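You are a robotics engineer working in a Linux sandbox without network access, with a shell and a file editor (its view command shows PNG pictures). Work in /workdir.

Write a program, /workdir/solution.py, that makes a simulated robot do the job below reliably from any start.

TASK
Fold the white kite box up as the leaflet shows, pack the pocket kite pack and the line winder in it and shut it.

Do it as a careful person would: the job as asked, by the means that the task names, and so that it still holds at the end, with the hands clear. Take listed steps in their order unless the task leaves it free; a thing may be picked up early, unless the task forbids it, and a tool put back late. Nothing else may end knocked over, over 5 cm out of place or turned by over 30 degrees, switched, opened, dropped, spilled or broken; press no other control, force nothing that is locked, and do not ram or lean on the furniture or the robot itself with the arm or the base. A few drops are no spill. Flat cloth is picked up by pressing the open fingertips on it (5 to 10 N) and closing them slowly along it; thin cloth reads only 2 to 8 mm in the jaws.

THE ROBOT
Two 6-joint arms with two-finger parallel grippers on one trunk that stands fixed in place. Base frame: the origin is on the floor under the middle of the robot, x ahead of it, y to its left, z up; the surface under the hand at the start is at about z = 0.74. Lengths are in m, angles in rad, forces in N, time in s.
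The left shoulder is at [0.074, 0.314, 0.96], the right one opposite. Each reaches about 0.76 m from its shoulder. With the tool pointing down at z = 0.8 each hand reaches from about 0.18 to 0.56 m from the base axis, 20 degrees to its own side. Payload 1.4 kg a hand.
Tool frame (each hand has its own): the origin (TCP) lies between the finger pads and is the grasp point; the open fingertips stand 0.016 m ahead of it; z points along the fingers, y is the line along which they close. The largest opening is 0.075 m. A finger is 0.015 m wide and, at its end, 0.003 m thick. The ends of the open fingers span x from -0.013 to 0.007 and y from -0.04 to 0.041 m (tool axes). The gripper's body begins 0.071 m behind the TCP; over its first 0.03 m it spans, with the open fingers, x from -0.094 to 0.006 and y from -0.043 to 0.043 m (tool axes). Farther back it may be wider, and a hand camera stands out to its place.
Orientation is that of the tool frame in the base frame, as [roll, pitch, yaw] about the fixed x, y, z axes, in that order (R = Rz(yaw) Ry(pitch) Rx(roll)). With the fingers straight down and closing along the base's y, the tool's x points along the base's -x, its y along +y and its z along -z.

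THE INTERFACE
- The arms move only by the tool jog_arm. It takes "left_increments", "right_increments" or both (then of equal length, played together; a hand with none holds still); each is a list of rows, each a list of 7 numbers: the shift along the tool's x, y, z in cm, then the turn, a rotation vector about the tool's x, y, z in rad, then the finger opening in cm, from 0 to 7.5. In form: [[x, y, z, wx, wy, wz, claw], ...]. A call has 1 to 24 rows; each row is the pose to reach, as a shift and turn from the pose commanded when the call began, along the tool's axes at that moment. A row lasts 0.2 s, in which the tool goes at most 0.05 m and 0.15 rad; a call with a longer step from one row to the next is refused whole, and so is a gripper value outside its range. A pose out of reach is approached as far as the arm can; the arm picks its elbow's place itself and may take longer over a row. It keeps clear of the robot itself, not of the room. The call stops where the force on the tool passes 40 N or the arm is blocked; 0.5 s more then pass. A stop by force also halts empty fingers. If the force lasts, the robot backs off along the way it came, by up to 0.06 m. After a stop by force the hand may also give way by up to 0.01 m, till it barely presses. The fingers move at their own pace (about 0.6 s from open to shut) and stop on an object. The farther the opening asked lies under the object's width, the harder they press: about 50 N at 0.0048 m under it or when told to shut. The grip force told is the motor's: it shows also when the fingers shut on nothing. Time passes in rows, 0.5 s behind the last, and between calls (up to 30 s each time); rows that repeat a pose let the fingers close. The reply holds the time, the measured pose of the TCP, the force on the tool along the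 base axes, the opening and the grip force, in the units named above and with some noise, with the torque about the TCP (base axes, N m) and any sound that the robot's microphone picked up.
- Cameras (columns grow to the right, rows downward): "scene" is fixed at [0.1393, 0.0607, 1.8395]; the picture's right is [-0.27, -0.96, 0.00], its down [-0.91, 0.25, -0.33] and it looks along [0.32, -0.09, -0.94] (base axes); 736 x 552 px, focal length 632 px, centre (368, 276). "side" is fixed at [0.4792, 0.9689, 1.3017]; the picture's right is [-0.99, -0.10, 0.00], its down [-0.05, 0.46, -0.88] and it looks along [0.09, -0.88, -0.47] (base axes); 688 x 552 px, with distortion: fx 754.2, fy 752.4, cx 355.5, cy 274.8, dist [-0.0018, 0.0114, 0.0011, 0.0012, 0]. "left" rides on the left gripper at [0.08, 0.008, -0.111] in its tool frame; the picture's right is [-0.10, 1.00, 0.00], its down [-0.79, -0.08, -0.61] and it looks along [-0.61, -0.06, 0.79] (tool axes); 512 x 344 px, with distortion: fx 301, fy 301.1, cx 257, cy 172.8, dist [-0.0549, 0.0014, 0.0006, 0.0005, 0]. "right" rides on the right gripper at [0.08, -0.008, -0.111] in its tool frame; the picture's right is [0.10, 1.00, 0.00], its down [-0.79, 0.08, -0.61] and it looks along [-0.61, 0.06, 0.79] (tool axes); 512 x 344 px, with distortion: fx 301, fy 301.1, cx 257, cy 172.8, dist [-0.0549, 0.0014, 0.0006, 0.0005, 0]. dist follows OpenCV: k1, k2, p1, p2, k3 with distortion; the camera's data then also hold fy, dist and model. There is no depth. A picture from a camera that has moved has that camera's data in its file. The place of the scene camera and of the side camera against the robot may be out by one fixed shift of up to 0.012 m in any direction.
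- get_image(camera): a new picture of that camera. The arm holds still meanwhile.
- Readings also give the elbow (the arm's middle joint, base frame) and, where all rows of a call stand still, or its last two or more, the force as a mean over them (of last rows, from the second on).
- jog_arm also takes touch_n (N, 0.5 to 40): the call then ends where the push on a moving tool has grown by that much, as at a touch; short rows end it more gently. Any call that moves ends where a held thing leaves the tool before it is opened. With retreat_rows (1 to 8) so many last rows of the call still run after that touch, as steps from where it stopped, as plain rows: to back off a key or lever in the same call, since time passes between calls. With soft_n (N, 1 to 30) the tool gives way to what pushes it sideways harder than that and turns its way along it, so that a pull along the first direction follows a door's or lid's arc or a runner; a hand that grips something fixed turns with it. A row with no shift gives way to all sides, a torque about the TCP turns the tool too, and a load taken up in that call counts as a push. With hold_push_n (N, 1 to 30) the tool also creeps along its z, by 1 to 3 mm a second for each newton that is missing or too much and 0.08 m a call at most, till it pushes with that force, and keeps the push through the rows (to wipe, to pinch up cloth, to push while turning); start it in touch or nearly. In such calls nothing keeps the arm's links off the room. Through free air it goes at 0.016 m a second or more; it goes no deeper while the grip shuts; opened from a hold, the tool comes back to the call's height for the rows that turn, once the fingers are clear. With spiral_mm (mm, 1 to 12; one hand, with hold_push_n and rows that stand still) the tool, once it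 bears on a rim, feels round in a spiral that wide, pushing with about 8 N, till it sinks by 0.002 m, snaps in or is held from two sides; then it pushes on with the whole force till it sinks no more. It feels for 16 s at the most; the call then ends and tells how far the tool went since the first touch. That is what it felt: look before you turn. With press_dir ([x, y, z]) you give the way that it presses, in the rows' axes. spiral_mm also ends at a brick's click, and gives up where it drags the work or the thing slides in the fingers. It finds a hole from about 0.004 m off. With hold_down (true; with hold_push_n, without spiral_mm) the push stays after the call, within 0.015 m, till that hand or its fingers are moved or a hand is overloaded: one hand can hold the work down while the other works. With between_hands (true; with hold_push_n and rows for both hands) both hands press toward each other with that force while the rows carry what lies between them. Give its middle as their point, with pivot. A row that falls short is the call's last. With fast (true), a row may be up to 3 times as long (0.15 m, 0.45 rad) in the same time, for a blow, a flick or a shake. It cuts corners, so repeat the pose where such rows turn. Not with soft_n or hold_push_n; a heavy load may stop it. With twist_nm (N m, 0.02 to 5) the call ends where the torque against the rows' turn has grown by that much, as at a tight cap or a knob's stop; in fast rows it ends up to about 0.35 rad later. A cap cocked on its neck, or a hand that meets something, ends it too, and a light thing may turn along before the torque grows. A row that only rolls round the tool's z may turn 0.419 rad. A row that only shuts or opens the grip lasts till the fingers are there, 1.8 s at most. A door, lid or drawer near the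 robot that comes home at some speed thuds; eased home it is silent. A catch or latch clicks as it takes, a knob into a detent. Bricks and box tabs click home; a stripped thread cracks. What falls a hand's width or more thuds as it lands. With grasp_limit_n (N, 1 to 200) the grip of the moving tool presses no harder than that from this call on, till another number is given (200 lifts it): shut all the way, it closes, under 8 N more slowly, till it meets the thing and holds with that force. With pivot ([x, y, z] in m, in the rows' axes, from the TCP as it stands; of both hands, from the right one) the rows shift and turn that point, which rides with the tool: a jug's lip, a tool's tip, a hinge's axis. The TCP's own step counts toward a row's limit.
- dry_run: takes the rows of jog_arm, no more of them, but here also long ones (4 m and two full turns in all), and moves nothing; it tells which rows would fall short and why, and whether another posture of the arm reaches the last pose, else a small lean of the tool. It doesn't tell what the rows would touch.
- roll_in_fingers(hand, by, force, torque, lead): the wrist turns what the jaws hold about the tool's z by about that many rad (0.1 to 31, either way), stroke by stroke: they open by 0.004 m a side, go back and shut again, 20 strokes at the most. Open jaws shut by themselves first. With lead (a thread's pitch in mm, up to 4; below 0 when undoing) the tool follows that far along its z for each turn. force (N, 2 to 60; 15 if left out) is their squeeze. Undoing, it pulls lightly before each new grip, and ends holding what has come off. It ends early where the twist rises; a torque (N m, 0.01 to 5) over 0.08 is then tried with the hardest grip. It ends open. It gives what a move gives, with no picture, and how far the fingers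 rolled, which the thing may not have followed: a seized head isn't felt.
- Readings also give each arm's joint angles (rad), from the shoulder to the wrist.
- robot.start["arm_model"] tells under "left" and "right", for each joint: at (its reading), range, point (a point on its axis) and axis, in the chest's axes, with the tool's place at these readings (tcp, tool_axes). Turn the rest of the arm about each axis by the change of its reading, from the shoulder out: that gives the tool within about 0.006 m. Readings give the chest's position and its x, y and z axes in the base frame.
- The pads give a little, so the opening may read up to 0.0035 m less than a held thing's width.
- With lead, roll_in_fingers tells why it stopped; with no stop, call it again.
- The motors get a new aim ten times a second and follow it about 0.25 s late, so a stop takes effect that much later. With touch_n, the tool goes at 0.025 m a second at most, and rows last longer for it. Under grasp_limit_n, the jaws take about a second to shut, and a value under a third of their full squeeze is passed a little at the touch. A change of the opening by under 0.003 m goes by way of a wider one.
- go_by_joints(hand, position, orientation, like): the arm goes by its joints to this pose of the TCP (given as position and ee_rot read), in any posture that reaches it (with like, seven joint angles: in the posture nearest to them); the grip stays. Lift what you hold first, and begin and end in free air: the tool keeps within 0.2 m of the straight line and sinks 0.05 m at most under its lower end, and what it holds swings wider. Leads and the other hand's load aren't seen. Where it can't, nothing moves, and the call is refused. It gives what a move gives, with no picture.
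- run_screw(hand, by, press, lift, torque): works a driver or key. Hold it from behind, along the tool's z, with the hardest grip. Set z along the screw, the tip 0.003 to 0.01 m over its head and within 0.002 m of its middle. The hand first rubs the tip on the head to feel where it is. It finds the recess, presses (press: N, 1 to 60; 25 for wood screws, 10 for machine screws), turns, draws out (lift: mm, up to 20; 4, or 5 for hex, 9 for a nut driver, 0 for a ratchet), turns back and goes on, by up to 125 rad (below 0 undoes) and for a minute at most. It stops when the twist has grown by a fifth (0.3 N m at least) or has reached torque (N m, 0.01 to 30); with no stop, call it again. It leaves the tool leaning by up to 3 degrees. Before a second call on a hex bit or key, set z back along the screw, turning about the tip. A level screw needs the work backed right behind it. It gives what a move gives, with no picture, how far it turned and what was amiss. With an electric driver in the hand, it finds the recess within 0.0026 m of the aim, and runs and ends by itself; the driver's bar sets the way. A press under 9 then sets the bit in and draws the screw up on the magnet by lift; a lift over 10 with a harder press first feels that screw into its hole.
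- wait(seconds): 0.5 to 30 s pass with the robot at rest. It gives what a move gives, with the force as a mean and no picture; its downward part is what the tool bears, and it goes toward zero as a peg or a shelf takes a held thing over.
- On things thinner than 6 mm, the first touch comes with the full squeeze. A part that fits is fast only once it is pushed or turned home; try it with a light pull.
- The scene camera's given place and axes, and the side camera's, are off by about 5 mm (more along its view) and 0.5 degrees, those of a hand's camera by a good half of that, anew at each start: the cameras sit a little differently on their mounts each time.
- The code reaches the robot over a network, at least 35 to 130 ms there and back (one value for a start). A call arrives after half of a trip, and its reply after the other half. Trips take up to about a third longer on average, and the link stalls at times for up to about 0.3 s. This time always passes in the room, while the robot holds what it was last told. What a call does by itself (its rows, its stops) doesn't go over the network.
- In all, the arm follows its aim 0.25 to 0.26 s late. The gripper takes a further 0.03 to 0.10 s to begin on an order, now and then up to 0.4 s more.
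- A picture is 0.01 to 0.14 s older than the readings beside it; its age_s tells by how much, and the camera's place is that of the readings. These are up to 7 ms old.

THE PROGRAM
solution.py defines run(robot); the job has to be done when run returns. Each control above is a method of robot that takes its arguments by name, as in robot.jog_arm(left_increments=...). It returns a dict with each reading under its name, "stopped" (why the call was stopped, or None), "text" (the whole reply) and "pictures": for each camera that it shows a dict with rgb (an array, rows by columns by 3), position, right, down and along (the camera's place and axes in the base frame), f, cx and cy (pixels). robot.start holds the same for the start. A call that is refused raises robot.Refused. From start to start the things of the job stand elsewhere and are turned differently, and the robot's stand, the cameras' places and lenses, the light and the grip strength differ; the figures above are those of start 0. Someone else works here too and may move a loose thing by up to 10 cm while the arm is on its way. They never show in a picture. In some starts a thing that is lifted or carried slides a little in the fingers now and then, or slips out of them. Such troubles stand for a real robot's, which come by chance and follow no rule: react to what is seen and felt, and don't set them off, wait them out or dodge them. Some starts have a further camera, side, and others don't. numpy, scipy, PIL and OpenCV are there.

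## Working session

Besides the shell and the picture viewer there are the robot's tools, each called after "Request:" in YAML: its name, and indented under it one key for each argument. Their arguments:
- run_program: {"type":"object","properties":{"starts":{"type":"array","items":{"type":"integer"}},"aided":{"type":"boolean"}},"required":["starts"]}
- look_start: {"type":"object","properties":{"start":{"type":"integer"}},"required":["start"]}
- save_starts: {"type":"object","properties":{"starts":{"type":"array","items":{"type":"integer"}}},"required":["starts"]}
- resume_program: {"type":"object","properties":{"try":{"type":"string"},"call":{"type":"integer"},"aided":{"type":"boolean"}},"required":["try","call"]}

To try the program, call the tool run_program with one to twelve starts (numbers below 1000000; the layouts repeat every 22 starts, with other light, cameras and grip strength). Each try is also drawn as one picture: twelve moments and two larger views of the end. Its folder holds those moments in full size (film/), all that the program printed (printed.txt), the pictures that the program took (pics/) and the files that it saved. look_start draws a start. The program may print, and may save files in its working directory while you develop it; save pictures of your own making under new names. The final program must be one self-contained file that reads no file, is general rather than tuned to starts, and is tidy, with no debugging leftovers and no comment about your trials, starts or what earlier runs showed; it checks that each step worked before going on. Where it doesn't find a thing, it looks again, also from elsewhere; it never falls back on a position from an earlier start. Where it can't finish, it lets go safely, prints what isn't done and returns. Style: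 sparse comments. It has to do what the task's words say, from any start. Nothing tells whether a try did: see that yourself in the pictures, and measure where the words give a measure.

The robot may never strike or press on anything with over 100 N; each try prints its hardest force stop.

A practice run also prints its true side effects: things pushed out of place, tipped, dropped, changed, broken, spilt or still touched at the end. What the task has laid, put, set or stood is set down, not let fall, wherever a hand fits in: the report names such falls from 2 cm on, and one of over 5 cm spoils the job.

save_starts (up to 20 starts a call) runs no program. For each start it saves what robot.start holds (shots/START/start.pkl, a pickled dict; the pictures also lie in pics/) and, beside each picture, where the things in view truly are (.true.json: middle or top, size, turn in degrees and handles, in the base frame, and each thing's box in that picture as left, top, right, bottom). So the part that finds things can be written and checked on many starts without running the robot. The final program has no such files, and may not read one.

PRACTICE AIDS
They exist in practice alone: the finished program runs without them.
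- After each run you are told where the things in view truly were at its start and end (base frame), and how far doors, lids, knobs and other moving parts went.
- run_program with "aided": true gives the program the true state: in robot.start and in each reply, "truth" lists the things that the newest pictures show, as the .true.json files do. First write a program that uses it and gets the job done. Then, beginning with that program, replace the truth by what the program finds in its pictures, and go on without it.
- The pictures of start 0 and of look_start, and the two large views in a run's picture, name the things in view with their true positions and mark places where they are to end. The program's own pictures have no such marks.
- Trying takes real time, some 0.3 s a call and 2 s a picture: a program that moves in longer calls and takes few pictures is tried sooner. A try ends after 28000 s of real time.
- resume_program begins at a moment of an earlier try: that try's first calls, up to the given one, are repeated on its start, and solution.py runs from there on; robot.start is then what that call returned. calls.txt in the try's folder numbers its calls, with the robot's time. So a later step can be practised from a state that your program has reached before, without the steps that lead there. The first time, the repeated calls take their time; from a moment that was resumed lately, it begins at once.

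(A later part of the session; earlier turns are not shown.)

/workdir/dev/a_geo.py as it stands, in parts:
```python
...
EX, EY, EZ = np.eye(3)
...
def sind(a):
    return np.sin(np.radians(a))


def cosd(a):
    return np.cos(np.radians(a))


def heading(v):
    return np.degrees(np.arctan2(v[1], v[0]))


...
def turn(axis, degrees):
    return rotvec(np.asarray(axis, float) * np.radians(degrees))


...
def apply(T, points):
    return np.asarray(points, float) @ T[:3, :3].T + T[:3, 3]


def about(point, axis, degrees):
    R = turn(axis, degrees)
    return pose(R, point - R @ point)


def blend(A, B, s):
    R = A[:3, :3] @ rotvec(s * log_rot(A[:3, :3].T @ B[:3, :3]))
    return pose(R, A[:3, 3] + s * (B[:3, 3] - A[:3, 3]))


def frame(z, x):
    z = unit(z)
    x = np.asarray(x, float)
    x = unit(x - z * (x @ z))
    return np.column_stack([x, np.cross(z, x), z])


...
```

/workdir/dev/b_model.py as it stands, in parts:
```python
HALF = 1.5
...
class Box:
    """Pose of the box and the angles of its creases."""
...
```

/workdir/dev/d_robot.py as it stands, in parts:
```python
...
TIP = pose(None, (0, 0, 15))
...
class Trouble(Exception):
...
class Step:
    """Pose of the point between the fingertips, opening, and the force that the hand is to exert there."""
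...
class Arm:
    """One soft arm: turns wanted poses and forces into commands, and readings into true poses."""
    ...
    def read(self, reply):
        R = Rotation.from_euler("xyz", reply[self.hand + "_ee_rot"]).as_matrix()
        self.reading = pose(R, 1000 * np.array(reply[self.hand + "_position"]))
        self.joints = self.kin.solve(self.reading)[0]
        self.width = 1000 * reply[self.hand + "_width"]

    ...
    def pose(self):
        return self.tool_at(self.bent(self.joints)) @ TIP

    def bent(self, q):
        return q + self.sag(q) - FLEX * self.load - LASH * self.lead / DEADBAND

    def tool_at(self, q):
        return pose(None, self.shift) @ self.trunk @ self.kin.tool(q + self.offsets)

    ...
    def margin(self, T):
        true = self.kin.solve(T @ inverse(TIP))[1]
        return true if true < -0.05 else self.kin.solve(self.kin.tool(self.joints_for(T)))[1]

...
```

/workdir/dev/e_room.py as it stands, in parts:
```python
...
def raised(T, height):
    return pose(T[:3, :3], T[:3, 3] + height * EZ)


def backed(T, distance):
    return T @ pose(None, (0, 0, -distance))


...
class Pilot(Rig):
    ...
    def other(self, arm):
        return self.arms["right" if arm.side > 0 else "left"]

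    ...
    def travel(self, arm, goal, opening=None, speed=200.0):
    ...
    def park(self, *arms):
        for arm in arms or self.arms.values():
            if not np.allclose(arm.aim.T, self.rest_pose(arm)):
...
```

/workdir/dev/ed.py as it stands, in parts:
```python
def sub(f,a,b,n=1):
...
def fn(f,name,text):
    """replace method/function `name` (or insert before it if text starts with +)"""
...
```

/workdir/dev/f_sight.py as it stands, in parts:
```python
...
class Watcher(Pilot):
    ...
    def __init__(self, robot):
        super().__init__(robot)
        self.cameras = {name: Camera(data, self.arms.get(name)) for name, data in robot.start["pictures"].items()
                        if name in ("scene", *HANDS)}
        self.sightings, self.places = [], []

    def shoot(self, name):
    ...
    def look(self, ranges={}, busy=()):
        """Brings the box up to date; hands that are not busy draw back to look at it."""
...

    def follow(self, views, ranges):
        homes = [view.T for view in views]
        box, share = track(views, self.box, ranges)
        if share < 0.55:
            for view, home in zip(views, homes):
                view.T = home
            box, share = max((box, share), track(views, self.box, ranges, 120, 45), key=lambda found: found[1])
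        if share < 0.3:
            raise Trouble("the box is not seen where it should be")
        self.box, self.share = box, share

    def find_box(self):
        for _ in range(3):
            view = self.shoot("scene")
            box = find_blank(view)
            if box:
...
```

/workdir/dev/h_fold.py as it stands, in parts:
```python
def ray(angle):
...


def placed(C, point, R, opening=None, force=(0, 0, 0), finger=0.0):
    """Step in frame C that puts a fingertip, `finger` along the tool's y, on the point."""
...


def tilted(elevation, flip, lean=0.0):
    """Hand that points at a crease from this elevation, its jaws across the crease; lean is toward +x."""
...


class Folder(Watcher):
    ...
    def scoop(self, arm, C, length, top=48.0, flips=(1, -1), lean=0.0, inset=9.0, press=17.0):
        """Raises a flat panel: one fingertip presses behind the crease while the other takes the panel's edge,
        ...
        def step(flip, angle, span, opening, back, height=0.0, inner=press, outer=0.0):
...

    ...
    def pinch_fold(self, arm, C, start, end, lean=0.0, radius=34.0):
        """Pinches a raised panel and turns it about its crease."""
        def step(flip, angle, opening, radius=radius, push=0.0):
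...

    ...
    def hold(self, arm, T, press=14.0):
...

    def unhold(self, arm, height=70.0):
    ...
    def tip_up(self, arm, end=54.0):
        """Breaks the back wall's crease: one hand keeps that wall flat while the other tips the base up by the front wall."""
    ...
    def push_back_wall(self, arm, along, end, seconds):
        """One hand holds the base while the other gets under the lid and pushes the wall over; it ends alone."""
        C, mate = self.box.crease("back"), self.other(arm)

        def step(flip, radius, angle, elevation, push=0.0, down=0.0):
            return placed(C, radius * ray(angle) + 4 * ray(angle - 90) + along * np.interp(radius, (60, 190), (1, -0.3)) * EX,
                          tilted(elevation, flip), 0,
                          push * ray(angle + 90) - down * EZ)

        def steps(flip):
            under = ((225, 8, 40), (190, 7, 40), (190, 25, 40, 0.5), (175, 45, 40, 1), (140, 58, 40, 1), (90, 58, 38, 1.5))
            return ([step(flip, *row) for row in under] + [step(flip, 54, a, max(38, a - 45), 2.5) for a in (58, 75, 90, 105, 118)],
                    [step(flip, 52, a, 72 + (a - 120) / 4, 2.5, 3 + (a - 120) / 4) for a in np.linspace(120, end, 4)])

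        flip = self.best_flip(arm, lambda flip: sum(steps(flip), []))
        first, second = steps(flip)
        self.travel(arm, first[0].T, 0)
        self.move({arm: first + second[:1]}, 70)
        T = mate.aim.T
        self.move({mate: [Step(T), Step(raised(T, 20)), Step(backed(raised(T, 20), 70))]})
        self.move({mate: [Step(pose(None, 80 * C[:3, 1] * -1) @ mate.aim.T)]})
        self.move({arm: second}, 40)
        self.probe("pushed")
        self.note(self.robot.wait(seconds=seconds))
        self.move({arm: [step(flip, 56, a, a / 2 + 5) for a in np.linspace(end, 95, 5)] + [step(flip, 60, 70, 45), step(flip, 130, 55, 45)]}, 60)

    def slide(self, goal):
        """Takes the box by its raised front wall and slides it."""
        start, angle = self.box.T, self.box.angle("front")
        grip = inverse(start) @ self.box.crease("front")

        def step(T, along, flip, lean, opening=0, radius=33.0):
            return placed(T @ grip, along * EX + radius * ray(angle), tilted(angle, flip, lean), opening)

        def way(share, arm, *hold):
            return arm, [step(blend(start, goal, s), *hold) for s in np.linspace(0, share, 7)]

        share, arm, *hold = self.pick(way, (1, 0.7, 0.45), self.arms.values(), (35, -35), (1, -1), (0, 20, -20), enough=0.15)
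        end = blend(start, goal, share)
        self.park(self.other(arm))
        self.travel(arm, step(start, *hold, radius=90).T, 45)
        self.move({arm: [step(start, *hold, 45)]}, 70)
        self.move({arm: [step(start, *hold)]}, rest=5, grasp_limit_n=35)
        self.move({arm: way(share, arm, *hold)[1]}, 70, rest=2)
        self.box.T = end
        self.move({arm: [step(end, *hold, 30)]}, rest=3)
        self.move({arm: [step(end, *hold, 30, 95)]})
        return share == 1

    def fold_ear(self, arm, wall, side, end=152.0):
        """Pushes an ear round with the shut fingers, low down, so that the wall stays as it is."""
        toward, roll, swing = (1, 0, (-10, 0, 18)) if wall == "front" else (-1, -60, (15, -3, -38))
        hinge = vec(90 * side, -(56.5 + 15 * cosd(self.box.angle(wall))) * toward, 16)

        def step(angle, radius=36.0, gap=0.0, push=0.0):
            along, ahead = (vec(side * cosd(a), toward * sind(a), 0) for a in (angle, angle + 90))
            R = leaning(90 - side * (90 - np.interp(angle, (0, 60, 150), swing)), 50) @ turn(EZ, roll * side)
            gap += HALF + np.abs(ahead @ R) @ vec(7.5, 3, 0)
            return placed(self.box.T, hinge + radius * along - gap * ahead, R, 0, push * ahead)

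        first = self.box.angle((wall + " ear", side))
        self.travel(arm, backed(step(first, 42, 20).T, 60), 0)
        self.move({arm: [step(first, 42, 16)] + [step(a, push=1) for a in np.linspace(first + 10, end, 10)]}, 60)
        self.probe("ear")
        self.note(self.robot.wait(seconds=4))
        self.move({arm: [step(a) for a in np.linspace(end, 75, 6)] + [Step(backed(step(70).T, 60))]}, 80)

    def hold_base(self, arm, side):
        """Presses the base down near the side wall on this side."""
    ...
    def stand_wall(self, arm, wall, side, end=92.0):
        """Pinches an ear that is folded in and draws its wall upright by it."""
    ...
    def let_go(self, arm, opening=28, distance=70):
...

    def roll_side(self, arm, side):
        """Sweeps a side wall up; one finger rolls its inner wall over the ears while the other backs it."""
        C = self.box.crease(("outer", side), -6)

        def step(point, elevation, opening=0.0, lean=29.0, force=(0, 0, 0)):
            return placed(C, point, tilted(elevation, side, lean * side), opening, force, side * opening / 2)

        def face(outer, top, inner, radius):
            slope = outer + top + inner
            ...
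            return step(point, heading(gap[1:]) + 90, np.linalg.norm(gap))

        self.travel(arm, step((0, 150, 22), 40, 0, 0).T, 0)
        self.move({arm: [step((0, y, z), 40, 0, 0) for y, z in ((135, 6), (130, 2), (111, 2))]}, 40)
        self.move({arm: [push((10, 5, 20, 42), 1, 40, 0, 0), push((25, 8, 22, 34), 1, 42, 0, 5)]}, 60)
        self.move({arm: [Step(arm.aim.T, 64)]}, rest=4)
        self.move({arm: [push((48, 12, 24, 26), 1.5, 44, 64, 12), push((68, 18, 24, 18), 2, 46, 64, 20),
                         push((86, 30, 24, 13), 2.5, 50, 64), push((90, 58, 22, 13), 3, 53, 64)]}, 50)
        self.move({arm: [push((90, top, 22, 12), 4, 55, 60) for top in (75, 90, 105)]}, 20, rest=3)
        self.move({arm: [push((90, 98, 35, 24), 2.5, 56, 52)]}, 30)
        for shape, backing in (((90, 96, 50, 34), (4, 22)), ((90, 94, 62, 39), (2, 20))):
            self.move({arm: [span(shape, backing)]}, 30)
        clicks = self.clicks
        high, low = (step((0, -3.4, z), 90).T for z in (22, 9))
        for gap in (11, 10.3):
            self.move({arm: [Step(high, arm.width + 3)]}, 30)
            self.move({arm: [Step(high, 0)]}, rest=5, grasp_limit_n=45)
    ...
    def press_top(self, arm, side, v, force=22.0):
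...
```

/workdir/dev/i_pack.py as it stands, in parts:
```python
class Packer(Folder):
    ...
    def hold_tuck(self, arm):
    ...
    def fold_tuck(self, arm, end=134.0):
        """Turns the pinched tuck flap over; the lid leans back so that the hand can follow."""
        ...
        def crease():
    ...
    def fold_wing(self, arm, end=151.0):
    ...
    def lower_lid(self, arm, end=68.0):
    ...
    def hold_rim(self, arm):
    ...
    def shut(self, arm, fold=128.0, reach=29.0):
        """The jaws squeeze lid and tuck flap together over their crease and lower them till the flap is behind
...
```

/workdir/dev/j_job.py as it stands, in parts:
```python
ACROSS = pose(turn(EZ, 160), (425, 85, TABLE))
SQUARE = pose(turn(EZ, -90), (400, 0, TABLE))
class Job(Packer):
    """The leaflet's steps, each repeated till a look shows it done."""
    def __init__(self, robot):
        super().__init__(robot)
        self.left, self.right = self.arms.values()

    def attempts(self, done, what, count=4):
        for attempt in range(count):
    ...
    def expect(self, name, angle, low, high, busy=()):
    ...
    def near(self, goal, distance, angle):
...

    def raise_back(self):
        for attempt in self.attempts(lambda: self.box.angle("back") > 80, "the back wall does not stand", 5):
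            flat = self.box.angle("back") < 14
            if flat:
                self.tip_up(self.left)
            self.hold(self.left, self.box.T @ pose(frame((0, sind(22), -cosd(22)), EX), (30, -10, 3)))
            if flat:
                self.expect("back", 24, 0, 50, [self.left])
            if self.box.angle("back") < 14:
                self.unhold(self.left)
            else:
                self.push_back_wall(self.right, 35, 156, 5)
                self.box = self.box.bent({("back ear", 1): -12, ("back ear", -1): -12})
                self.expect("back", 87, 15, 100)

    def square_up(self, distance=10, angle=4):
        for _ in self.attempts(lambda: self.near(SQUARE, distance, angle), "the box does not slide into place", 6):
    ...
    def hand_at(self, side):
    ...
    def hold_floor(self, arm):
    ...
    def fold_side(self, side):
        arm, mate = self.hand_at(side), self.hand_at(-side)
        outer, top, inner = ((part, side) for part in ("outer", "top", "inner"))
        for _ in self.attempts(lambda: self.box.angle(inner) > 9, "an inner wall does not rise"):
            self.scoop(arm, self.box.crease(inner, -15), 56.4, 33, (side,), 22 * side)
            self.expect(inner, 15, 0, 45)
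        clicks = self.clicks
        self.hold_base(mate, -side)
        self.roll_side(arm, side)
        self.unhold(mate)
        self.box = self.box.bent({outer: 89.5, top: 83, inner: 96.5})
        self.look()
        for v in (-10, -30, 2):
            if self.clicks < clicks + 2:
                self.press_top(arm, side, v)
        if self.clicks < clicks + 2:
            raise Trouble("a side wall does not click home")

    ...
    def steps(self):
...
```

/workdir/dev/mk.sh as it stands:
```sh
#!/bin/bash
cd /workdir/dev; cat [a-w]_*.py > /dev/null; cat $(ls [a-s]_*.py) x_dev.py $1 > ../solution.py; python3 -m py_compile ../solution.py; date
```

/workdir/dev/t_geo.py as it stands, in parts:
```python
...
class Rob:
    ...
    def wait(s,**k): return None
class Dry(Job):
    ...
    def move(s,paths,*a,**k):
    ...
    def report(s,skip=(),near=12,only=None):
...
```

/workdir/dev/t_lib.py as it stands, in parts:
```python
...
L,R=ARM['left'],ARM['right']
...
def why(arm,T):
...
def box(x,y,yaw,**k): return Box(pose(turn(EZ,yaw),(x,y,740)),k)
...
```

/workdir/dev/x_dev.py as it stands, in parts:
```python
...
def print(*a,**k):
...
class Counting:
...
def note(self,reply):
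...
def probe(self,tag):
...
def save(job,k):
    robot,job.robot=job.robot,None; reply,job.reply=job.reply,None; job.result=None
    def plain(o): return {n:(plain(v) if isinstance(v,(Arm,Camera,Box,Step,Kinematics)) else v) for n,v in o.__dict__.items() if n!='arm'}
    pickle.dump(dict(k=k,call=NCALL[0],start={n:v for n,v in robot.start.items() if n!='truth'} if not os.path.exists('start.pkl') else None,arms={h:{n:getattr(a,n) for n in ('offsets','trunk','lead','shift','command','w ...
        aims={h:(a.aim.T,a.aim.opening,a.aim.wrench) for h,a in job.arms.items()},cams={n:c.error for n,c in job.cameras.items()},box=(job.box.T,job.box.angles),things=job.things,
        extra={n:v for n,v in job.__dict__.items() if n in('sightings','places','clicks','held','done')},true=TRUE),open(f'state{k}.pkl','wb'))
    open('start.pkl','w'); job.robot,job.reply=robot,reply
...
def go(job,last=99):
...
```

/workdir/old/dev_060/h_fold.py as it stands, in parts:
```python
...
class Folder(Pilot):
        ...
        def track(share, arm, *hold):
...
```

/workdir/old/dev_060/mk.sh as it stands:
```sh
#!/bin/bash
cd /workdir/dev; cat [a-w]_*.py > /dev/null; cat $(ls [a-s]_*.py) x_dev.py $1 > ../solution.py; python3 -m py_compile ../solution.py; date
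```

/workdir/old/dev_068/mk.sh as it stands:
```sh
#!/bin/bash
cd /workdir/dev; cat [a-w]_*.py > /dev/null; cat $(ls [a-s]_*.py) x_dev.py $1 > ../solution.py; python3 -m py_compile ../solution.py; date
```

```bash
cd /workdir && cat > dev/t_reach.py <<'E'
exec(open('/workdir/dev/t_geo.py').read())
def state(stage,T):
    a={}
    if stage>=1: a.update({'front':87,('front ear',1):-12,('front ear',-1):-12})
    if stage>=2: a.update({'back':83,('back ear',1):-5,('back ear',-1):-5})
    if stage>=3: a.update({(w+' ear',s):88 for w in('front','back') for s in (1,-1)}); a.update(front=80,back=75)
    if stage>=4: a.update(front=86,back=85)
    if stage>=5: a.update({(p,s):v for p,v in(('outer',89.5),('top',83),('inner',96.5)) for s in(1,-1)}); a.update(back=88,front=87)
    if stage>=6: a.update({('wing',1):91,('wing',-1):91})
    if stage>=7: a.update(tuck=68,lid=2)
    if stage>=8: a.update(lid=36)
    return Box(T,a)
def A(j): return j.arms['left'],j.arms['right']
S=[('scoop front',0,ACROSS,lambda j,l,r:j.scoop(l,j.box.crease('front',45),58.8)),
('pinch front',0,ACROSS,lambda j,l,r:j.pinch_fold(l,j.box.crease('front',30),28,159,-20)),
('tip',1,ACROSS,lambda j,l,r:j.tip_up(l)),
('push',1,ACROSS,lambda j,l,r:j.push_back_wall(r,35,150,5)),
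]+[(f'ear {w} {s}',2,SQUARE,lambda j,l,r,w=w,s=s:(j.fold_ear(j.hand_at(s),w,s))) for w in('front','back') for s in(1,-1)]+[
('floor',2,SQUARE,lambda j,l,r:j.hold_floor(l))]+[
(f'stand {w} {s}',3,SQUARE,lambda j,l,r,w=w,s=s:(j.stand_wall(j.hand_at(s),w,s,93),j.let_go(j.hand_at(s)))) for w in('front','back') for s in(1,-1)]+[
(f'scoop {s}',4,SQUARE,lambda j,l,r,s=s:j.scoop(j.hand_at(s),j.box.crease(('inner',s),-15),56.4,33,(s,),22*s)) for s in(1,-1)]+[
(f'base {s}',4,SQUARE,lambda j,l,r,s=s:j.hold_base(j.hand_at(s),s)) for s in(1,-1)]+[
(f'roll {s}',4,SQUARE,lambda j,l,r,s=s:j.roll_side(j.hand_at(s),s)) for s in(1,-1)]+[
('top',5,SQUARE,lambda j,l,r:j.press_top(r,1,-10)),
('hold tuck',5,SQUARE,lambda j,l,r:(j.hold_tuck(l),j.let_go(l,34,45))),
('wing',5,SQUARE,lambda j,l,r:j.fold_wing(r,152)),
('tuck',6,SQUARE,lambda j,l,r:(j.hold_tuck(r),j.fold_tuck(r))),
('rim',6,SQUARE,lambda j,l,r:(j.hold_rim(l),j.unhold(l))),
('lower',7,SQUARE,lambda j,l,r:j.lower_lid(r)),
('shut',8,SQUARE,lambda j,l,r:j.shut(r))]
Arm.pose=property(lambda s:s.aim.T if hasattr(s,'aim') else s.tool_at(s.joints)@TIP)
def run_stroke(f,stage,T):
    j=Dry(state(stage,T))
    try: f(j,*A(j))
    except Trouble as e: return j,-9
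    return j,min(a.margin(t.T) for a,t,o in j.rec)
def table(names=None):
  for name,stage,T,f in S:
    if names and not name.startswith(names): continue
    j,m=run_stroke(f,stage,T)
    ms=[a.margin(t.T) for a,t,o in j.rec]; i=int(np.argmin(ms)) if ms else 0
    out=[run_stroke(f,stage,pose(None,(dx,dy,0))@T@pose(turn(EZ,da)))[1] for dx,dy,da in((-15,0,0),(15,0,0),(0,-15,0),(0,15,0),(0,0,-5),(0,0,5))]
    print(f'{name:14} m={m:.2f} step {i}/{len(ms)}',why(j.rec[i][0],j.rec[i][1].T)[0] if ms else '',np.array(out))
if __name__=='__main__':
    print(np.degrees(L.kin.range).round().T); table(tuple(sys.argv[1:]))
E
python3 dev/t_reach.py
```

```text
[[-148.  -88.    2.  -88.    2. -118.]
 [ 173.  118.  175.   88.  178.  118.]]
scoop front    m=0.28 step 13/14 [ 37.  51.  75.  72. 135.  25.] [0.3  0.26 0.22 0.34 0.39 0.17]
pinch front    m=0.36 step 14/23 [ 52.  71.  73.  63. 158.  36.] [0.37 0.35 0.33 0.35 0.33 0.18]
tip            m=0.63 step 12/24 [ 55.  33. 101.  40. 142.  19.] [0.62 0.63 0.62 0.63 0.64 0.62]
push           m=-0.37 step 16/28 [-17.  32.  50. 109.  57. -96.] [-0.37 -0.37 -0.37 -0.37 -0.39 -0.36]
ear front 1    m=0.12 step 1/19 [  6.  32. 150. -15.  52. 111.] [ 0.11  0.13  0.21  0.04 -0.06  0.28]
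ear front -1   m=0.12 step 1/19 [  6.  32. 150. -15.  52. 111.] [ 0.11  0.13  0.04  0.2   0.28 -0.06]
ear back 1     m=0.07 step 0/19 [ 2. 76. 33. 82. 51. 13.] [ 0.23 -0.31  0.04  0.1   0.33 -0.41]
ear back -1    m=0.07 step 0/19 [ 2. 76. 33. 82. 51. 13.] [ 0.23 -0.31  0.09  0.03 -0.41  0.33]
floor          m=0.94 step 0/4 [ 35.  37.  97.  34.  74. -53.] [0.98 0.9  0.93 0.95 0.9  0.98]
stand front 1  m=0.78 step 0/8 [ 44.  12. 131.  12. 113.  39.] [0.74 0.83 0.74 0.83 0.81 0.76]
stand front -1 m=0.78 step 0/8 [ 44.  12. 131.  12. 113.  39.] [0.74 0.83 0.83 0.74 0.77 0.81]
stand back 1   m=0.79 step 7/8 [ 42.  15. 130.   4. 114.  35.] [0.75 0.84 0.74 0.84 0.81 0.78]
stand back -1  m=0.79 step 7/8 [ 42.  15. 130.   4. 114.  35.] [0.75 0.84 0.84 0.75 0.78 0.81]
scoop 1        m=0.78 step 13/14 [ 35.  29. 106.  44. 129.  28.] [0.71 0.77 0.76 0.73 0.68 0.85]
scoop -1       m=0.77 step 13/14 [ 35.  29. 106.  44. 129.  28.] [0.71 0.77 0.73 0.76 0.85 0.68]
base 1         m=0.98 step 2/4 [ 35.  34. 119.  -2.  92.  38.] [0.92 1.04 0.94 1.02 0.96 1.  ]
base -1        m=0.98 step 2/4 [ 35.  34. 119.  -2.  92.  38.] [0.92 1.04 1.02 0.94 1.   0.96]
roll 1         m=0.58 step 9/29 [ 14.  21. 142. -25.  65.  35.] [0.52 0.65 0.58 0.6  0.5  0.54]
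roll -1        m=0.59 step 9/29 [ 14.  21. 142. -25.  65.  35.] [0.52 0.65 0.6  0.58 0.54 0.5 ]
top            m=0.48 step 0/6 [ 38.  36.  84.  60.  90. -52.] [0.51 0.45 0.51 0.46 0.49 0.48]
hold tuck      m=0.27 step 0/5 [ 22.  37.  57.  73.  56. -63.] [0.32 0.2  0.28 0.26 0.14 0.38]
wing           m=0.28 step 2/45 [  1.  14.  93.  72.  55. -75.] [0.28 0.28 0.28 0.28 0.28 0.17]
tuck           m=0.12 step 27/31 [ 46.  25. 154. -81. 100. -82.] [0.09 0.14 0.09 0.15 0.14 0.1 ]
rim            m=0.21 step 2/6 [ 13.  28. 123.  21.  59. 106.] [0.2  0.22 0.16 0.27 0.33 0.09]
lower          m=0.44 step 0/19 [ 17.  46.  60.  63.  35. -60.] [0.5  0.36 0.4  0.48 0.57 0.21]
shut           m=0.16 step 6/40 [ 37.  52.  52.  79.  66. -51.] [0.22 0.07 0.18 0.12 0.22 0.09]
```

```bash
cd /workdir && cat > /tmp/t1.py <<'E'
import sys; sys.argv=sys.argv[:1]; __name__='x'
exec(open('/workdir/dev/t_reach.py').read())
for nm in ('ear back 1','ear front 1'):
  name,stage,T,f=[s for s in S if s[0]==nm][0]
  for dx,da in((0,0),(12,-4),(-12,-4)):
    j,m=run_stroke(f,stage,pose(None,(dx,0,0))@T@pose(turn(EZ,da)))
    print(nm,dx,da,np.array([a.margin(t.T) for a,t,o in j.rec]))
  j,m=run_stroke(f,stage,T)
  for i in (0,1,2,4,8,11,18): print(i,why(R,j.rec[i][1].T)[0])
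  j.report(skip=[(nm.split()[1]+' ear',1)],near=14,only=(0,1,2,3,4,6,8,10,11,17,18))
E
python3 /tmp/t1.py
```

```text
ear back 1 0 0 [0.07 0.36 0.58 0.75 0.83 0.84 0.86 0.89 0.86 0.7  0.55 0.43 0.43 0.54 0.68 0.83 0.9  0.87 0.84]
ear back 1 12 -4 [0.24 0.47 0.66 0.83 0.83 0.85 0.87 0.92 0.79 0.63 0.48 0.36 0.36 0.47 0.61 0.76 0.91 0.88 0.85]
ear back 1 -12 -4 [0.38 0.62 0.76 0.83 0.83 0.85 0.87 0.92 0.77 0.61 0.46 0.34 0.34 0.45 0.59 0.74 0.89 0.89 0.85]
0 [ 2. 76. 33. 82. 51. 13.]
1 [ 6. 73. 50. 65. 51. 18.]
2 [ 6. 65. 66. 55. 50. 21.]
4 [ 6. 54. 89. 35. 50. 33.]
8 [ 12.  41. 120.  -4.  57.  69.]
11 [ 19.  39. 127. -22.  69.  93.]
18 [  2.  39. 106.  28.  51.  42.]
0 r [167. 101.  62.] m0.07 
1 r [130.  87.  16.] m0.36  table:12@[-7, -3, 0]
2 r [127.  65.  16.] m0.58  table:12@[-7, -3, 0] o+:13@[3, -3, 0]
3 r [127.  53.  16.] m0.75  o+:9@[-7, -3, 0] table:12@[-7, -3, 0]
4 r [124.  43.  16.] m0.83  o+:9@[-7, -3, 0] table:12@[-7, -3, 0]
6 r [110.  27.  16.] m0.86  o+:9@[-7, -3, 0] table:12@[-7, -3, 0]
8 r [89. 22. 16.] m0.86  o+:9@[-7, -3, 0] base:9@[-7, -3, 0] table:12@[-7, -3, 0]
10 r [68. 30. 16.] m0.55  base:9@[-7, -3, 0] table:12@[-7, -3, 0]
11 r [60. 38. 16.] m0.43  base:9@[-7, -3, 0] w+:12@[-33, 45, -86] table:12@[-7, -3, 0] back:13@[-7, 3, 0]
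17 r [107.  26.  16.] m0.87  o+:9@[-7, -3, 0] table:12@[-7, -3, 0]
18 r [148.  23.  62.] m0.84 
ear front 1 0 0 [0.33 0.12 0.13 0.2  0.27 0.32 0.36 0.41 0.44 0.48 0.52 0.55 0.55 0.53 0.49 0.46 0.42 0.38 0.53]
ear front 1 12 -4 [ 0.19 -0.01  0.01  0.08  0.15  0.21  0.26  0.31  0.35  0.39  0.43  0.46  0.46  0.43  0.4   0.36  0.32  0.28  0.43]
ear front 1 -12 -4 [ 0.19 -0.03 -0.01  0.07  0.14  0.2   0.25  0.29  0.33  0.37  0.41  0.44  0.44  0.41  0.38  0.34  0.31  0.27  0.43]
0 [ -3.  17. 150.   7.  50.  99.]
1 [  6.  32. 150. -15.  52. 111.]
2 [  6.  33. 144. -11.  52. 110.]
4 [  5.  36. 135.   1.  51. 103.]
8 [ 10.  44. 116.  18.  50.  93.]
11 [ 15.  47. 109.  27.  50.  86.]
18 [  0.  33. 122.  27.  50.  88.]
0 r [164. -97.  62.] m0.33 
1 r [127. -86.  16.] m0.12  table:12@[-7, 3, 0]
2 r [126. -64.  16.] m0.13  o+:9@[-7, 3, 0] table:12@[-7, 3, 0]
3 r [126. -54.  16.] m0.20  o+:9@[-7, 3, 0] table:12@[-7, 3, 0] t+:14@[-16, 5, -14]
4 r [124. -44.  16.] m0.27  o+:9@[-7, 3, 0] table:12@[-7, 3, 0]
6 r [112. -27.  16.] m0.36  o+:9@[-7, 3, 0] table:12@[-7, 3, 0]
8 r [ 91. -21.  16.] m0.44  o+:9@[-7, 3, 0] base:9@[-7, 3, 0] table:12@[-7, 3, 0]
10 r [ 70. -26.  16.] m0.52  base:9@[-7, 3, 0] table:12@[-7, 3, 0] o+:13@[-16, -5, -14]
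11 r [ 62. -34.  16.] m0.55  base:9@[-7, 3, 0] table:12@[-7, 3, 0]
17 r [107. -25.  16.] m0.38  o+:9@[-7, 3, 0] table:12@[-7, 3, 0]
18 r [148. -25.  62.] m0.53 
```

```bash
cd /workdir && cat > /tmp/e.py <<'E'
exec(open('/workdir/dev/ed.py').read())
sub('h_fold.py','(1, 0, (-10, 0, 18)) if wall == "front" else (-1, -60, (15, -3, -38))','(1, -18, (-6, 2, 18)) if wall == "front" else (-1, -60, (3, -8, -38))')
sub('h_fold.py','backed(step(first, 42, 20).T, 60), 0)','raised(backed(step(first, 42, 17).T, 35), 15), 0)')
sub('h_fold.py','[step(first, 42, 16)]','[step(first, 42, 15)]')
E
python3 /tmp/e.py; python3 dev/t_reach.py ear; python3 /tmp/t1.py | grep -v '^[0-9]* \['
```

```text
[[-148.  -88.    2.  -88.    2. -118.]
 [ 173.  118.  175.   88.  178.  118.]]
ear front 1    m=0.54 step 1/19 [  5.  33. 143.  -6.  51.  87.] [0.49 0.55 0.57 0.47 0.37 0.69]
ear front -1   m=0.54 step 1/19 [  6.  33. 143.  -6.  51.  87.] [0.49 0.55 0.47 0.57 0.69 0.37]
ear back 1     m=0.43 step 11/19 [ 19.  39. 127. -22.  69.  93.] [0.41 0.44 0.46 0.39 0.33 0.41]
ear back -1    m=0.42 step 11/19 [ 19.  39. 127. -22.  69.  93.] [0.41 0.44 0.39 0.46 0.41 0.33]
ear back 1 0 0 [0.6  0.75 0.83 0.83 0.84 0.85 0.88 0.92 0.81 0.66 0.53 0.43 0.43 0.52 0.65 0.78 0.92 0.89 0.85]
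ear back 1 12 -4 [0.69 0.83 0.84 0.84 0.85 0.87 0.9  0.88 0.73 0.59 0.46 0.36 0.36 0.46 0.58 0.71 0.84 0.91 0.87]
ear back 1 -12 -4 [0.78 0.83 0.84 0.84 0.85 0.87 0.9  0.86 0.72 0.57 0.44 0.34 0.34 0.44 0.56 0.69 0.83 0.91 0.87]
0 r [152.  90.  58.] m0.60 
1 r [130.  86.  16.] m0.75  table:12@[-7, -3, 0]
2 r [127.  65.  16.] m0.83  table:12@[-7, -3, 0] o+:13@[3, -3, 0]
3 r [127.  54.  16.] m0.83  o+:9@[-7, -3, 0] table:12@[-7, -3, 0]
4 r [124.  43.  16.] m0.84  o+:9@[-7, -3, 0] table:12@[-7, -3, 0]
6 r [110.  27.  16.] m0.88  o+:9@[-7, -3, 0] table:12@[-7, -3, 0]
8 r [89. 22. 16.] m0.81  o+:9@[-7, -3, 0] base:9@[-7, -3, 0] table:12@[-7, -3, 0]
10 r [68. 29. 16.] m0.53  base:9@[-7, -3, 0] table:12@[-7, -3, 0]
11 r [60. 38. 16.] m0.43  base:9@[-7, -3, 0] w+:12@[-33, 45, -86] table:12@[-7, -3, 0] back:13@[-7, 3, 0]
17 r [107.  26.  16.] m0.89  o+:9@[-7, -3, 0] table:12@[-7, -3, 0]
18 r [148.  20.  62.] m0.85 
ear front 1 0 0 [0.56 0.54 0.55 0.6  0.65 0.68 0.71 0.75 0.78 0.81 0.83 0.83 0.83 0.83 0.81 0.79 0.76 0.73 0.83]
ear front 1 12 -4 [0.5  0.42 0.43 0.49 0.54 0.58 0.62 0.66 0.69 0.72 0.75 0.77 0.77 0.75 0.72 0.7  0.67 0.64 0.78]
ear front 1 -12 -4 [0.4  0.4  0.42 0.48 0.53 0.57 0.6  0.64 0.67 0.7  0.73 0.75 0.75 0.73 0.7  0.68 0.65 0.62 0.77]
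0 r [148. -92.  58.] m0.56 
1 r [126. -88.  16.] m0.54  table:11@[-7, -3, 0]
2 r [126. -65.  16.] m0.55  o+:10@[-7, 3, 0] table:11@[-7, -3, 0]
3 r [126. -53.  16.] m0.60  o+:8@[-7, -3, 0] table:11@[-7, -3, 0] t+:14@[-16, -5, -14]
4 r [123. -43.  16.] m0.65  o+:8@[-7, -3, 0] table:11@[-7, -3, 0]
6 r [111. -27.  16.] m0.71  o+:8@[-7, -3, 0] table:11@[-7, -3, 0]
8 r [ 91. -20.  16.] m0.78  o+:8@[-7, -3, 0] base:9@[-7, -3, 0] table:11@[-7, -3, 0]
10 r [ 70. -26.  16.] m0.83  be+:7@[-74, 45, -86] base:8@[-7, -3, 0] table:11@[-7, -3, 0] i+:12@[-94, -45, -86] o+:13@[-16, -5, -14]
11 r [ 62. -33.  16.] m0.83  be+:4@[-74, 45, -86] base:8@[-7, -3, 0] table:11@[-7, -3, 0] i+:12@[-94, -45, -86]
17 r [107. -24.  16.] m0.73  o+:8@[-7, -3, 0] table:11@[-7, -3, 0]
18 r [148. -23.  62.] m0.83 
```

```bash
cd /workdir && cat > /tmp/e.py <<'E'
exec(open('/workdir/dev/ed.py').read())
sub('h_fold.py','(1, -18, (-6, 2, 18)) if wall == "front" else (-1, -60, (3, -8, -38))','(1, (-18, -12, 2), (-6, 2, 18)) if wall == "front" else (-1, (-60, -60, -60), (3, -8, -38))')
sub('h_fold.py','turn(EZ, roll * side)','turn(EZ, np.interp(angle, (0, 60, 150), roll) * side)')
fn('h_fold.py','tip_up','''
    def rocked(self, tip):
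        """The box with its base tipped up about the back crease."""
        hinge = self.box.crease("back")
        return Box(about(hinge[:3, 3], hinge[:3, 0], -tip) @ self.box.T, {**self.box.angles, "back": tip})

    def tip_up(self, arm, end=54.0, free=22.0):
        """Breaks the back wall's crease: one hand keeps that wall flat while the other tips the base up by the front wall."""
        mate, wall = self.other(arm), self.box.angle("front")

        def step(tip, opening=0, radius=34.0):
            angle = wall - max(tip - free, 0) / 6
            return placed(self.rocked(tip).crease("front", 45), radius * ray(angle), tilted(angle, -1, -30), opening)

        self.hold(mate, placed(self.box.crease("back", -30), (0, 13, HALF + 2), tilted(43, 1)).T, 15)
        self.travel(arm, step(0, radius=88).T, 45)
        self.move({arm: [step(0, 45)]}, 70)
        self.move({arm: [step(0)]}, rest=5, grasp_limit_n=35)
        self.move({arm: [step(tip) for tip in np.linspace(0, end, 7)[1:]]}, 60)
        self.note(self.robot.wait(seconds=3))
        self.move({arm: [step(tip) for tip in np.linspace(end, free, 4)[1:]]}, 60)
        self.let_go(arm, 45, 70)
        T = mate.aim.T
        self.move({mate: [Step(T), Step(backed(raised(T, 25), 50))]})

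    def level_base(self, arm):
        """Presses the base onto the table; it rocks up while the lid lies low."""
        def hand(tip, lean, rise=0.0):
            point = apply(self.rocked(tip).T, (30, -10, 3 + rise))
            return pose(self.box.T[:3, :3] @ frame((0, sind(lean), -cosd(lean)), EX), point)

        flat, low = self.box, self.box.angle("back") < 38
        lean, tip = (-16, 24) if low else (10, 0)
        way = [hand(tip, lean, 62), hand(tip, lean, 8), hand(tip / 2, lean / 2, 7), hand(0, 4, 7), hand(0, 4), hand(0, 22)]
        self.box = self.rocked(tip) if low else flat
        self.travel(arm, way[0], 0)
        self.box = flat
        self.move({arm: [Step(T) for T in way[1:4]]}, 80)
        self.move({arm: [Step(way[4]), Step(way[4], 0, -8 * EZ), Step(way[5], 0, -14 * EZ)]}, 28)
''')
sub('h_fold.py','''        self.probe("pushed")
''','''        self.probe("pushed")
        for push, down in OPT["push"]:
            self.move({arm: [step(flip, 52, end + 4, 79, push, down)]}, 40, rest=3)
            self.probe("pushed")
''')
sub('h_fold.py','''            return arm, [step(blend(start, goal, s), *hold) for s in np.linspace(0, share, 7)]
''','''            stages = [blend(start, goal, s) for s in np.linspace(0, share, 7)]
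            return arm, [step(start, *hold, 45, 80)] + [step(T, *hold) for T in stages] + [step(stages[-1], *hold, 30, 80)]
''')
sub('h_fold.py','''        end = blend(start, goal, share)
        self.park(self.other(arm))
        self.travel(arm, step(start, *hold, radius=90).T, 45)
        self.move({arm: [step(start, *hold, 45)]}, 70)
        self.move({arm: [step(start, *hold)]}, rest=5, grasp_limit_n=35)
        self.move({arm: way(share, arm, *hold)[1]}, 70, rest=2)
        self.box.T = end
        self.move({arm: [step(end, *hold, 30)]}, rest=3)
        self.move({arm: [step(end, *hold, 30, 95)]})
        return share == 1
''','''        above, *steps, away = way(share, arm, *hold)[1]
        self.park(self.other(arm))
        self.travel(arm, above.T, 45)
        self.move({arm: [Step(steps[0].T, 45)]}, 70)
        self.move({arm: steps[:1]}, rest=5, grasp_limit_n=35)
        self.move({arm: steps}, 70, rest=2)
        self.box = Box(blend(start, goal, share), self.box.angles)
        self.move({arm: [Step(steps[-1].T, 30)] * 3 + [away]}, rest=0)
''')
sub('h_fold.py','''        self.move({arm: [Step(steps[-1].T, 30)] * 3 + [away]}, rest=0)
''','''        self.move({arm: [Step(steps[-1].T, 30)]}, rest=3)
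        self.move({arm: [away]})
''')
sub('h_fold.py','''    def roll_side(self, arm, side):''','''    def roll_side(self, arm, side, prop):''')
sub('h_fold.py','''        self.move({arm: [push((90, top, 22, 12), 4, 55, 60)''','''        if prop:
            self.unhold(self.other(arm))
            self.stand_wall(self.other(arm), "back", -side, 87.5)
        self.move({arm: [push((90, top, 22, 12), 4, 55, 60)''')
fn('j_job.py','raise_back','''
    def raise_back(self):
        for _ in self.attempts(lambda: self.box.angle("back") > 78, "the back wall does not stand", 5):
            if not self.broken:
                self.tip_up(self.left)
                self.box = self.box.bent({"back": 22})
            self.level_base(self.left)
            self.look({"back": (0, 85)}, [self.left])
            self.broken = self.box.angle("back") > 13
            if self.broken:
                self.push_back_wall(self.right, 35, 146, 4)
                self.box = self.box.bent({("back ear", 1): -7, ("back ear", -1): -7})
                self.expect("back", 85, 0, 100)
            else:
                self.unhold(self.left)
''')
sub('j_job.py','''        self.left, self.right = self.arms.values()
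''','''        self.left, self.right = self.arms.values()
        self.broken = False
''')
sub('j_job.py','''        self.roll_side(arm, side)
        self.unhold(mate)
        self.box = self.box.bent({outer: 89.5, top: 83, inner: 96.5})
''','''        prop = self.box.angle("back") < 85 and self.box.angle(("outer", -side)) < 30
        self.roll_side(arm, side, prop)
        self.let_go(mate) if prop else self.unhold(mate)
        self.box = self.box.bent({outer: 89.5, top: 83, inner: 96.5, "back": 87})
''')
fn('f_sight.py','follow','''
    def follow(self, views, ranges):
        """Starts from what the last stroke should have done; failing that, from what was before, and farther afield."""
        homes, before, best = [view.T for view in views], Box(self.box.T, self.seen), (None, -1)
        for guess, span in product((self.box, before), ((24, 8), (120, 45))):
            for view, home in zip(views, homes):
                view.T = home
            best = max(best, track(views, guess, ranges, *span), key=lambda found: found[1])
            if best[1] > 0.6:
                break
        if best[1] < 0.3:
            raise Trouble("the box is not seen where it should be")
        self.box, self.share = best
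        self.seen = self.box.angles
''')
sub('f_sight.py','''        self.sightings, self.places = [], []
''','''        self.sightings, self.places, self.seen = [], [], {}
''')
sub('x_dev.py',"'clicks','held','done')","'clicks','seen','broken')")
E
python3 /tmp/e.py; sed -i "s/('push',1,ACROSS,lambda j,l,r:j.push_back_wall(r,35,150,5)),/('push',1,ACROSS,lambda j,l,r:(j.level_base(l),j.push_back_wall(r,35,146,5))),/; s/j.roll_side(j.hand_at(s),s)/j.roll_side(j.hand_at(s),s,False)/; s/^def A(j)/OPT={'push':[(6,10)]}\ndef A(j)/" dev/t_reach.py; python3 dev/t_reach.py tip push ear; cat > /tmp/t1.py <<'E'
import sys; sys.argv=sys.argv[:1]; __name__='x'
exec(open('/workdir/dev/t_reach.py').read())
j=Dry(state(1,ACROSS).bent({'back':22})); j.level_base(j.left); flat=j.box
for i,tip in enumerate((22,22,12,6,0,0,0)):
    j.box=flat; b=j.rocked(tip); b.angles['back']=22; j.box=b; j.report(near=20,only=(i,))
for T in (ACROSS,pose(turn(EZ,175),(445,120,740)),pose(turn(EZ,150),(420,110,740)),pose(turn(EZ,168),(451,27,740))):
    j=Dry(state(2,T))
    for k in range(4):
        n=len(j.rec); j.slide(SQUARE); print(j.rec[-1][0].hand,j.box.T[:2,3].round(),round(heading(j.box.T[:3,0])),round(min(a.margin(t.T) for a,t,o in j.rec[n:]),2),end='; ')
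        if j.near(SQUARE,1,1): break
    print()
E
python3 /tmp/t1.py
```

```text
[[-148.  -88.    2.  -88.    2. -118.]
 [ 173.  118.  175.   88.  178.  118.]]
tip            m=0.63 step 12/20 [ 55.  33. 101.  40. 143.  19.] [0.62 0.63 0.62 0.63 0.64 0.62]
push           m=0.35 step 0/36 [ 39.  49.  69.  68. 105.  20.] [0.39 0.31 0.31 0.39 0.31 0.31]
ear front 1    m=0.52 step 11/19 [ 15.  47. 109.  26.  50.  88.] [0.49 0.53 0.57 0.47 0.37 0.64]
ear front -1   m=0.52 step 11/19 [ 15.  47. 109.  26.  50.  88.] [0.49 0.53 0.47 0.57 0.64 0.37]
ear back 1     m=0.43 step 11/19 [ 19.  39. 127. -22.  69.  93.] [0.41 0.44 0.46 0.39 0.33 0.41]
ear back -1    m=0.42 step 11/19 [ 19.  39. 127. -22.  69.  93.] [0.41 0.44 0.39 0.46 0.41 0.33]
0 l [30. -8. 67.] m0.35 
1 l [ 30. -10.  13.] m0.54  base:10@[-7, 3, 0]
2 l [ 30. -10.  10.] m0.65  base:7@[-7, 3, 0]
3 l [ 30. -11.   3.] m0.76  base:-1@[-7, 3, 0] table:10@[-7, 3, 0] front:15@[9, 23, -70]
4 l [ 30. -10.   3.] m0.78  base:-0@[-7, 3, 0] table:3@[-7, 3, 0]
5 l [ 30. -10.   3.] m0.78  base:-0@[-7, 3, 0] table:3@[-7, 3, 0]
6 l [ 30. -10.   3.] m0.81  base:-1@[-7, 3, 0] front:0@[-56, 23, -70] table:2@[-7, 3, 0]
left [408.  26.] -123 0.29; left [400.   0.] -90 0.62; 
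left [414.  36.] -119 0.36; left [400.   0.] -90 0.64; 
left [406.  33.] -126 0.29; left [400.   0.] -90 0.55; 
left [415.   8.] -121 0.34; left [400.   0.] -90 0.64; 
```

```bash
cd /workdir && cat > dev/e1.py <<'E'
def run(robot):
    v=int(abs(robot.start['left_position'][0])*1e4)%3
    OPT['push']=[[(2.5,12),(2.5,16)],[(6,9),(7,12)],[(10,5),(13,5)]][v]; print('variant',v)
    OPT.update(film=('roll_side',),cams=('any',),probe=('pushed','top','fold','tuck','over','in','down','pressed'))
    go(Job(Counting(robot)))
E
dev/mk.sh e1.py
```

```text
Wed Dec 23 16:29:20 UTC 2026
```

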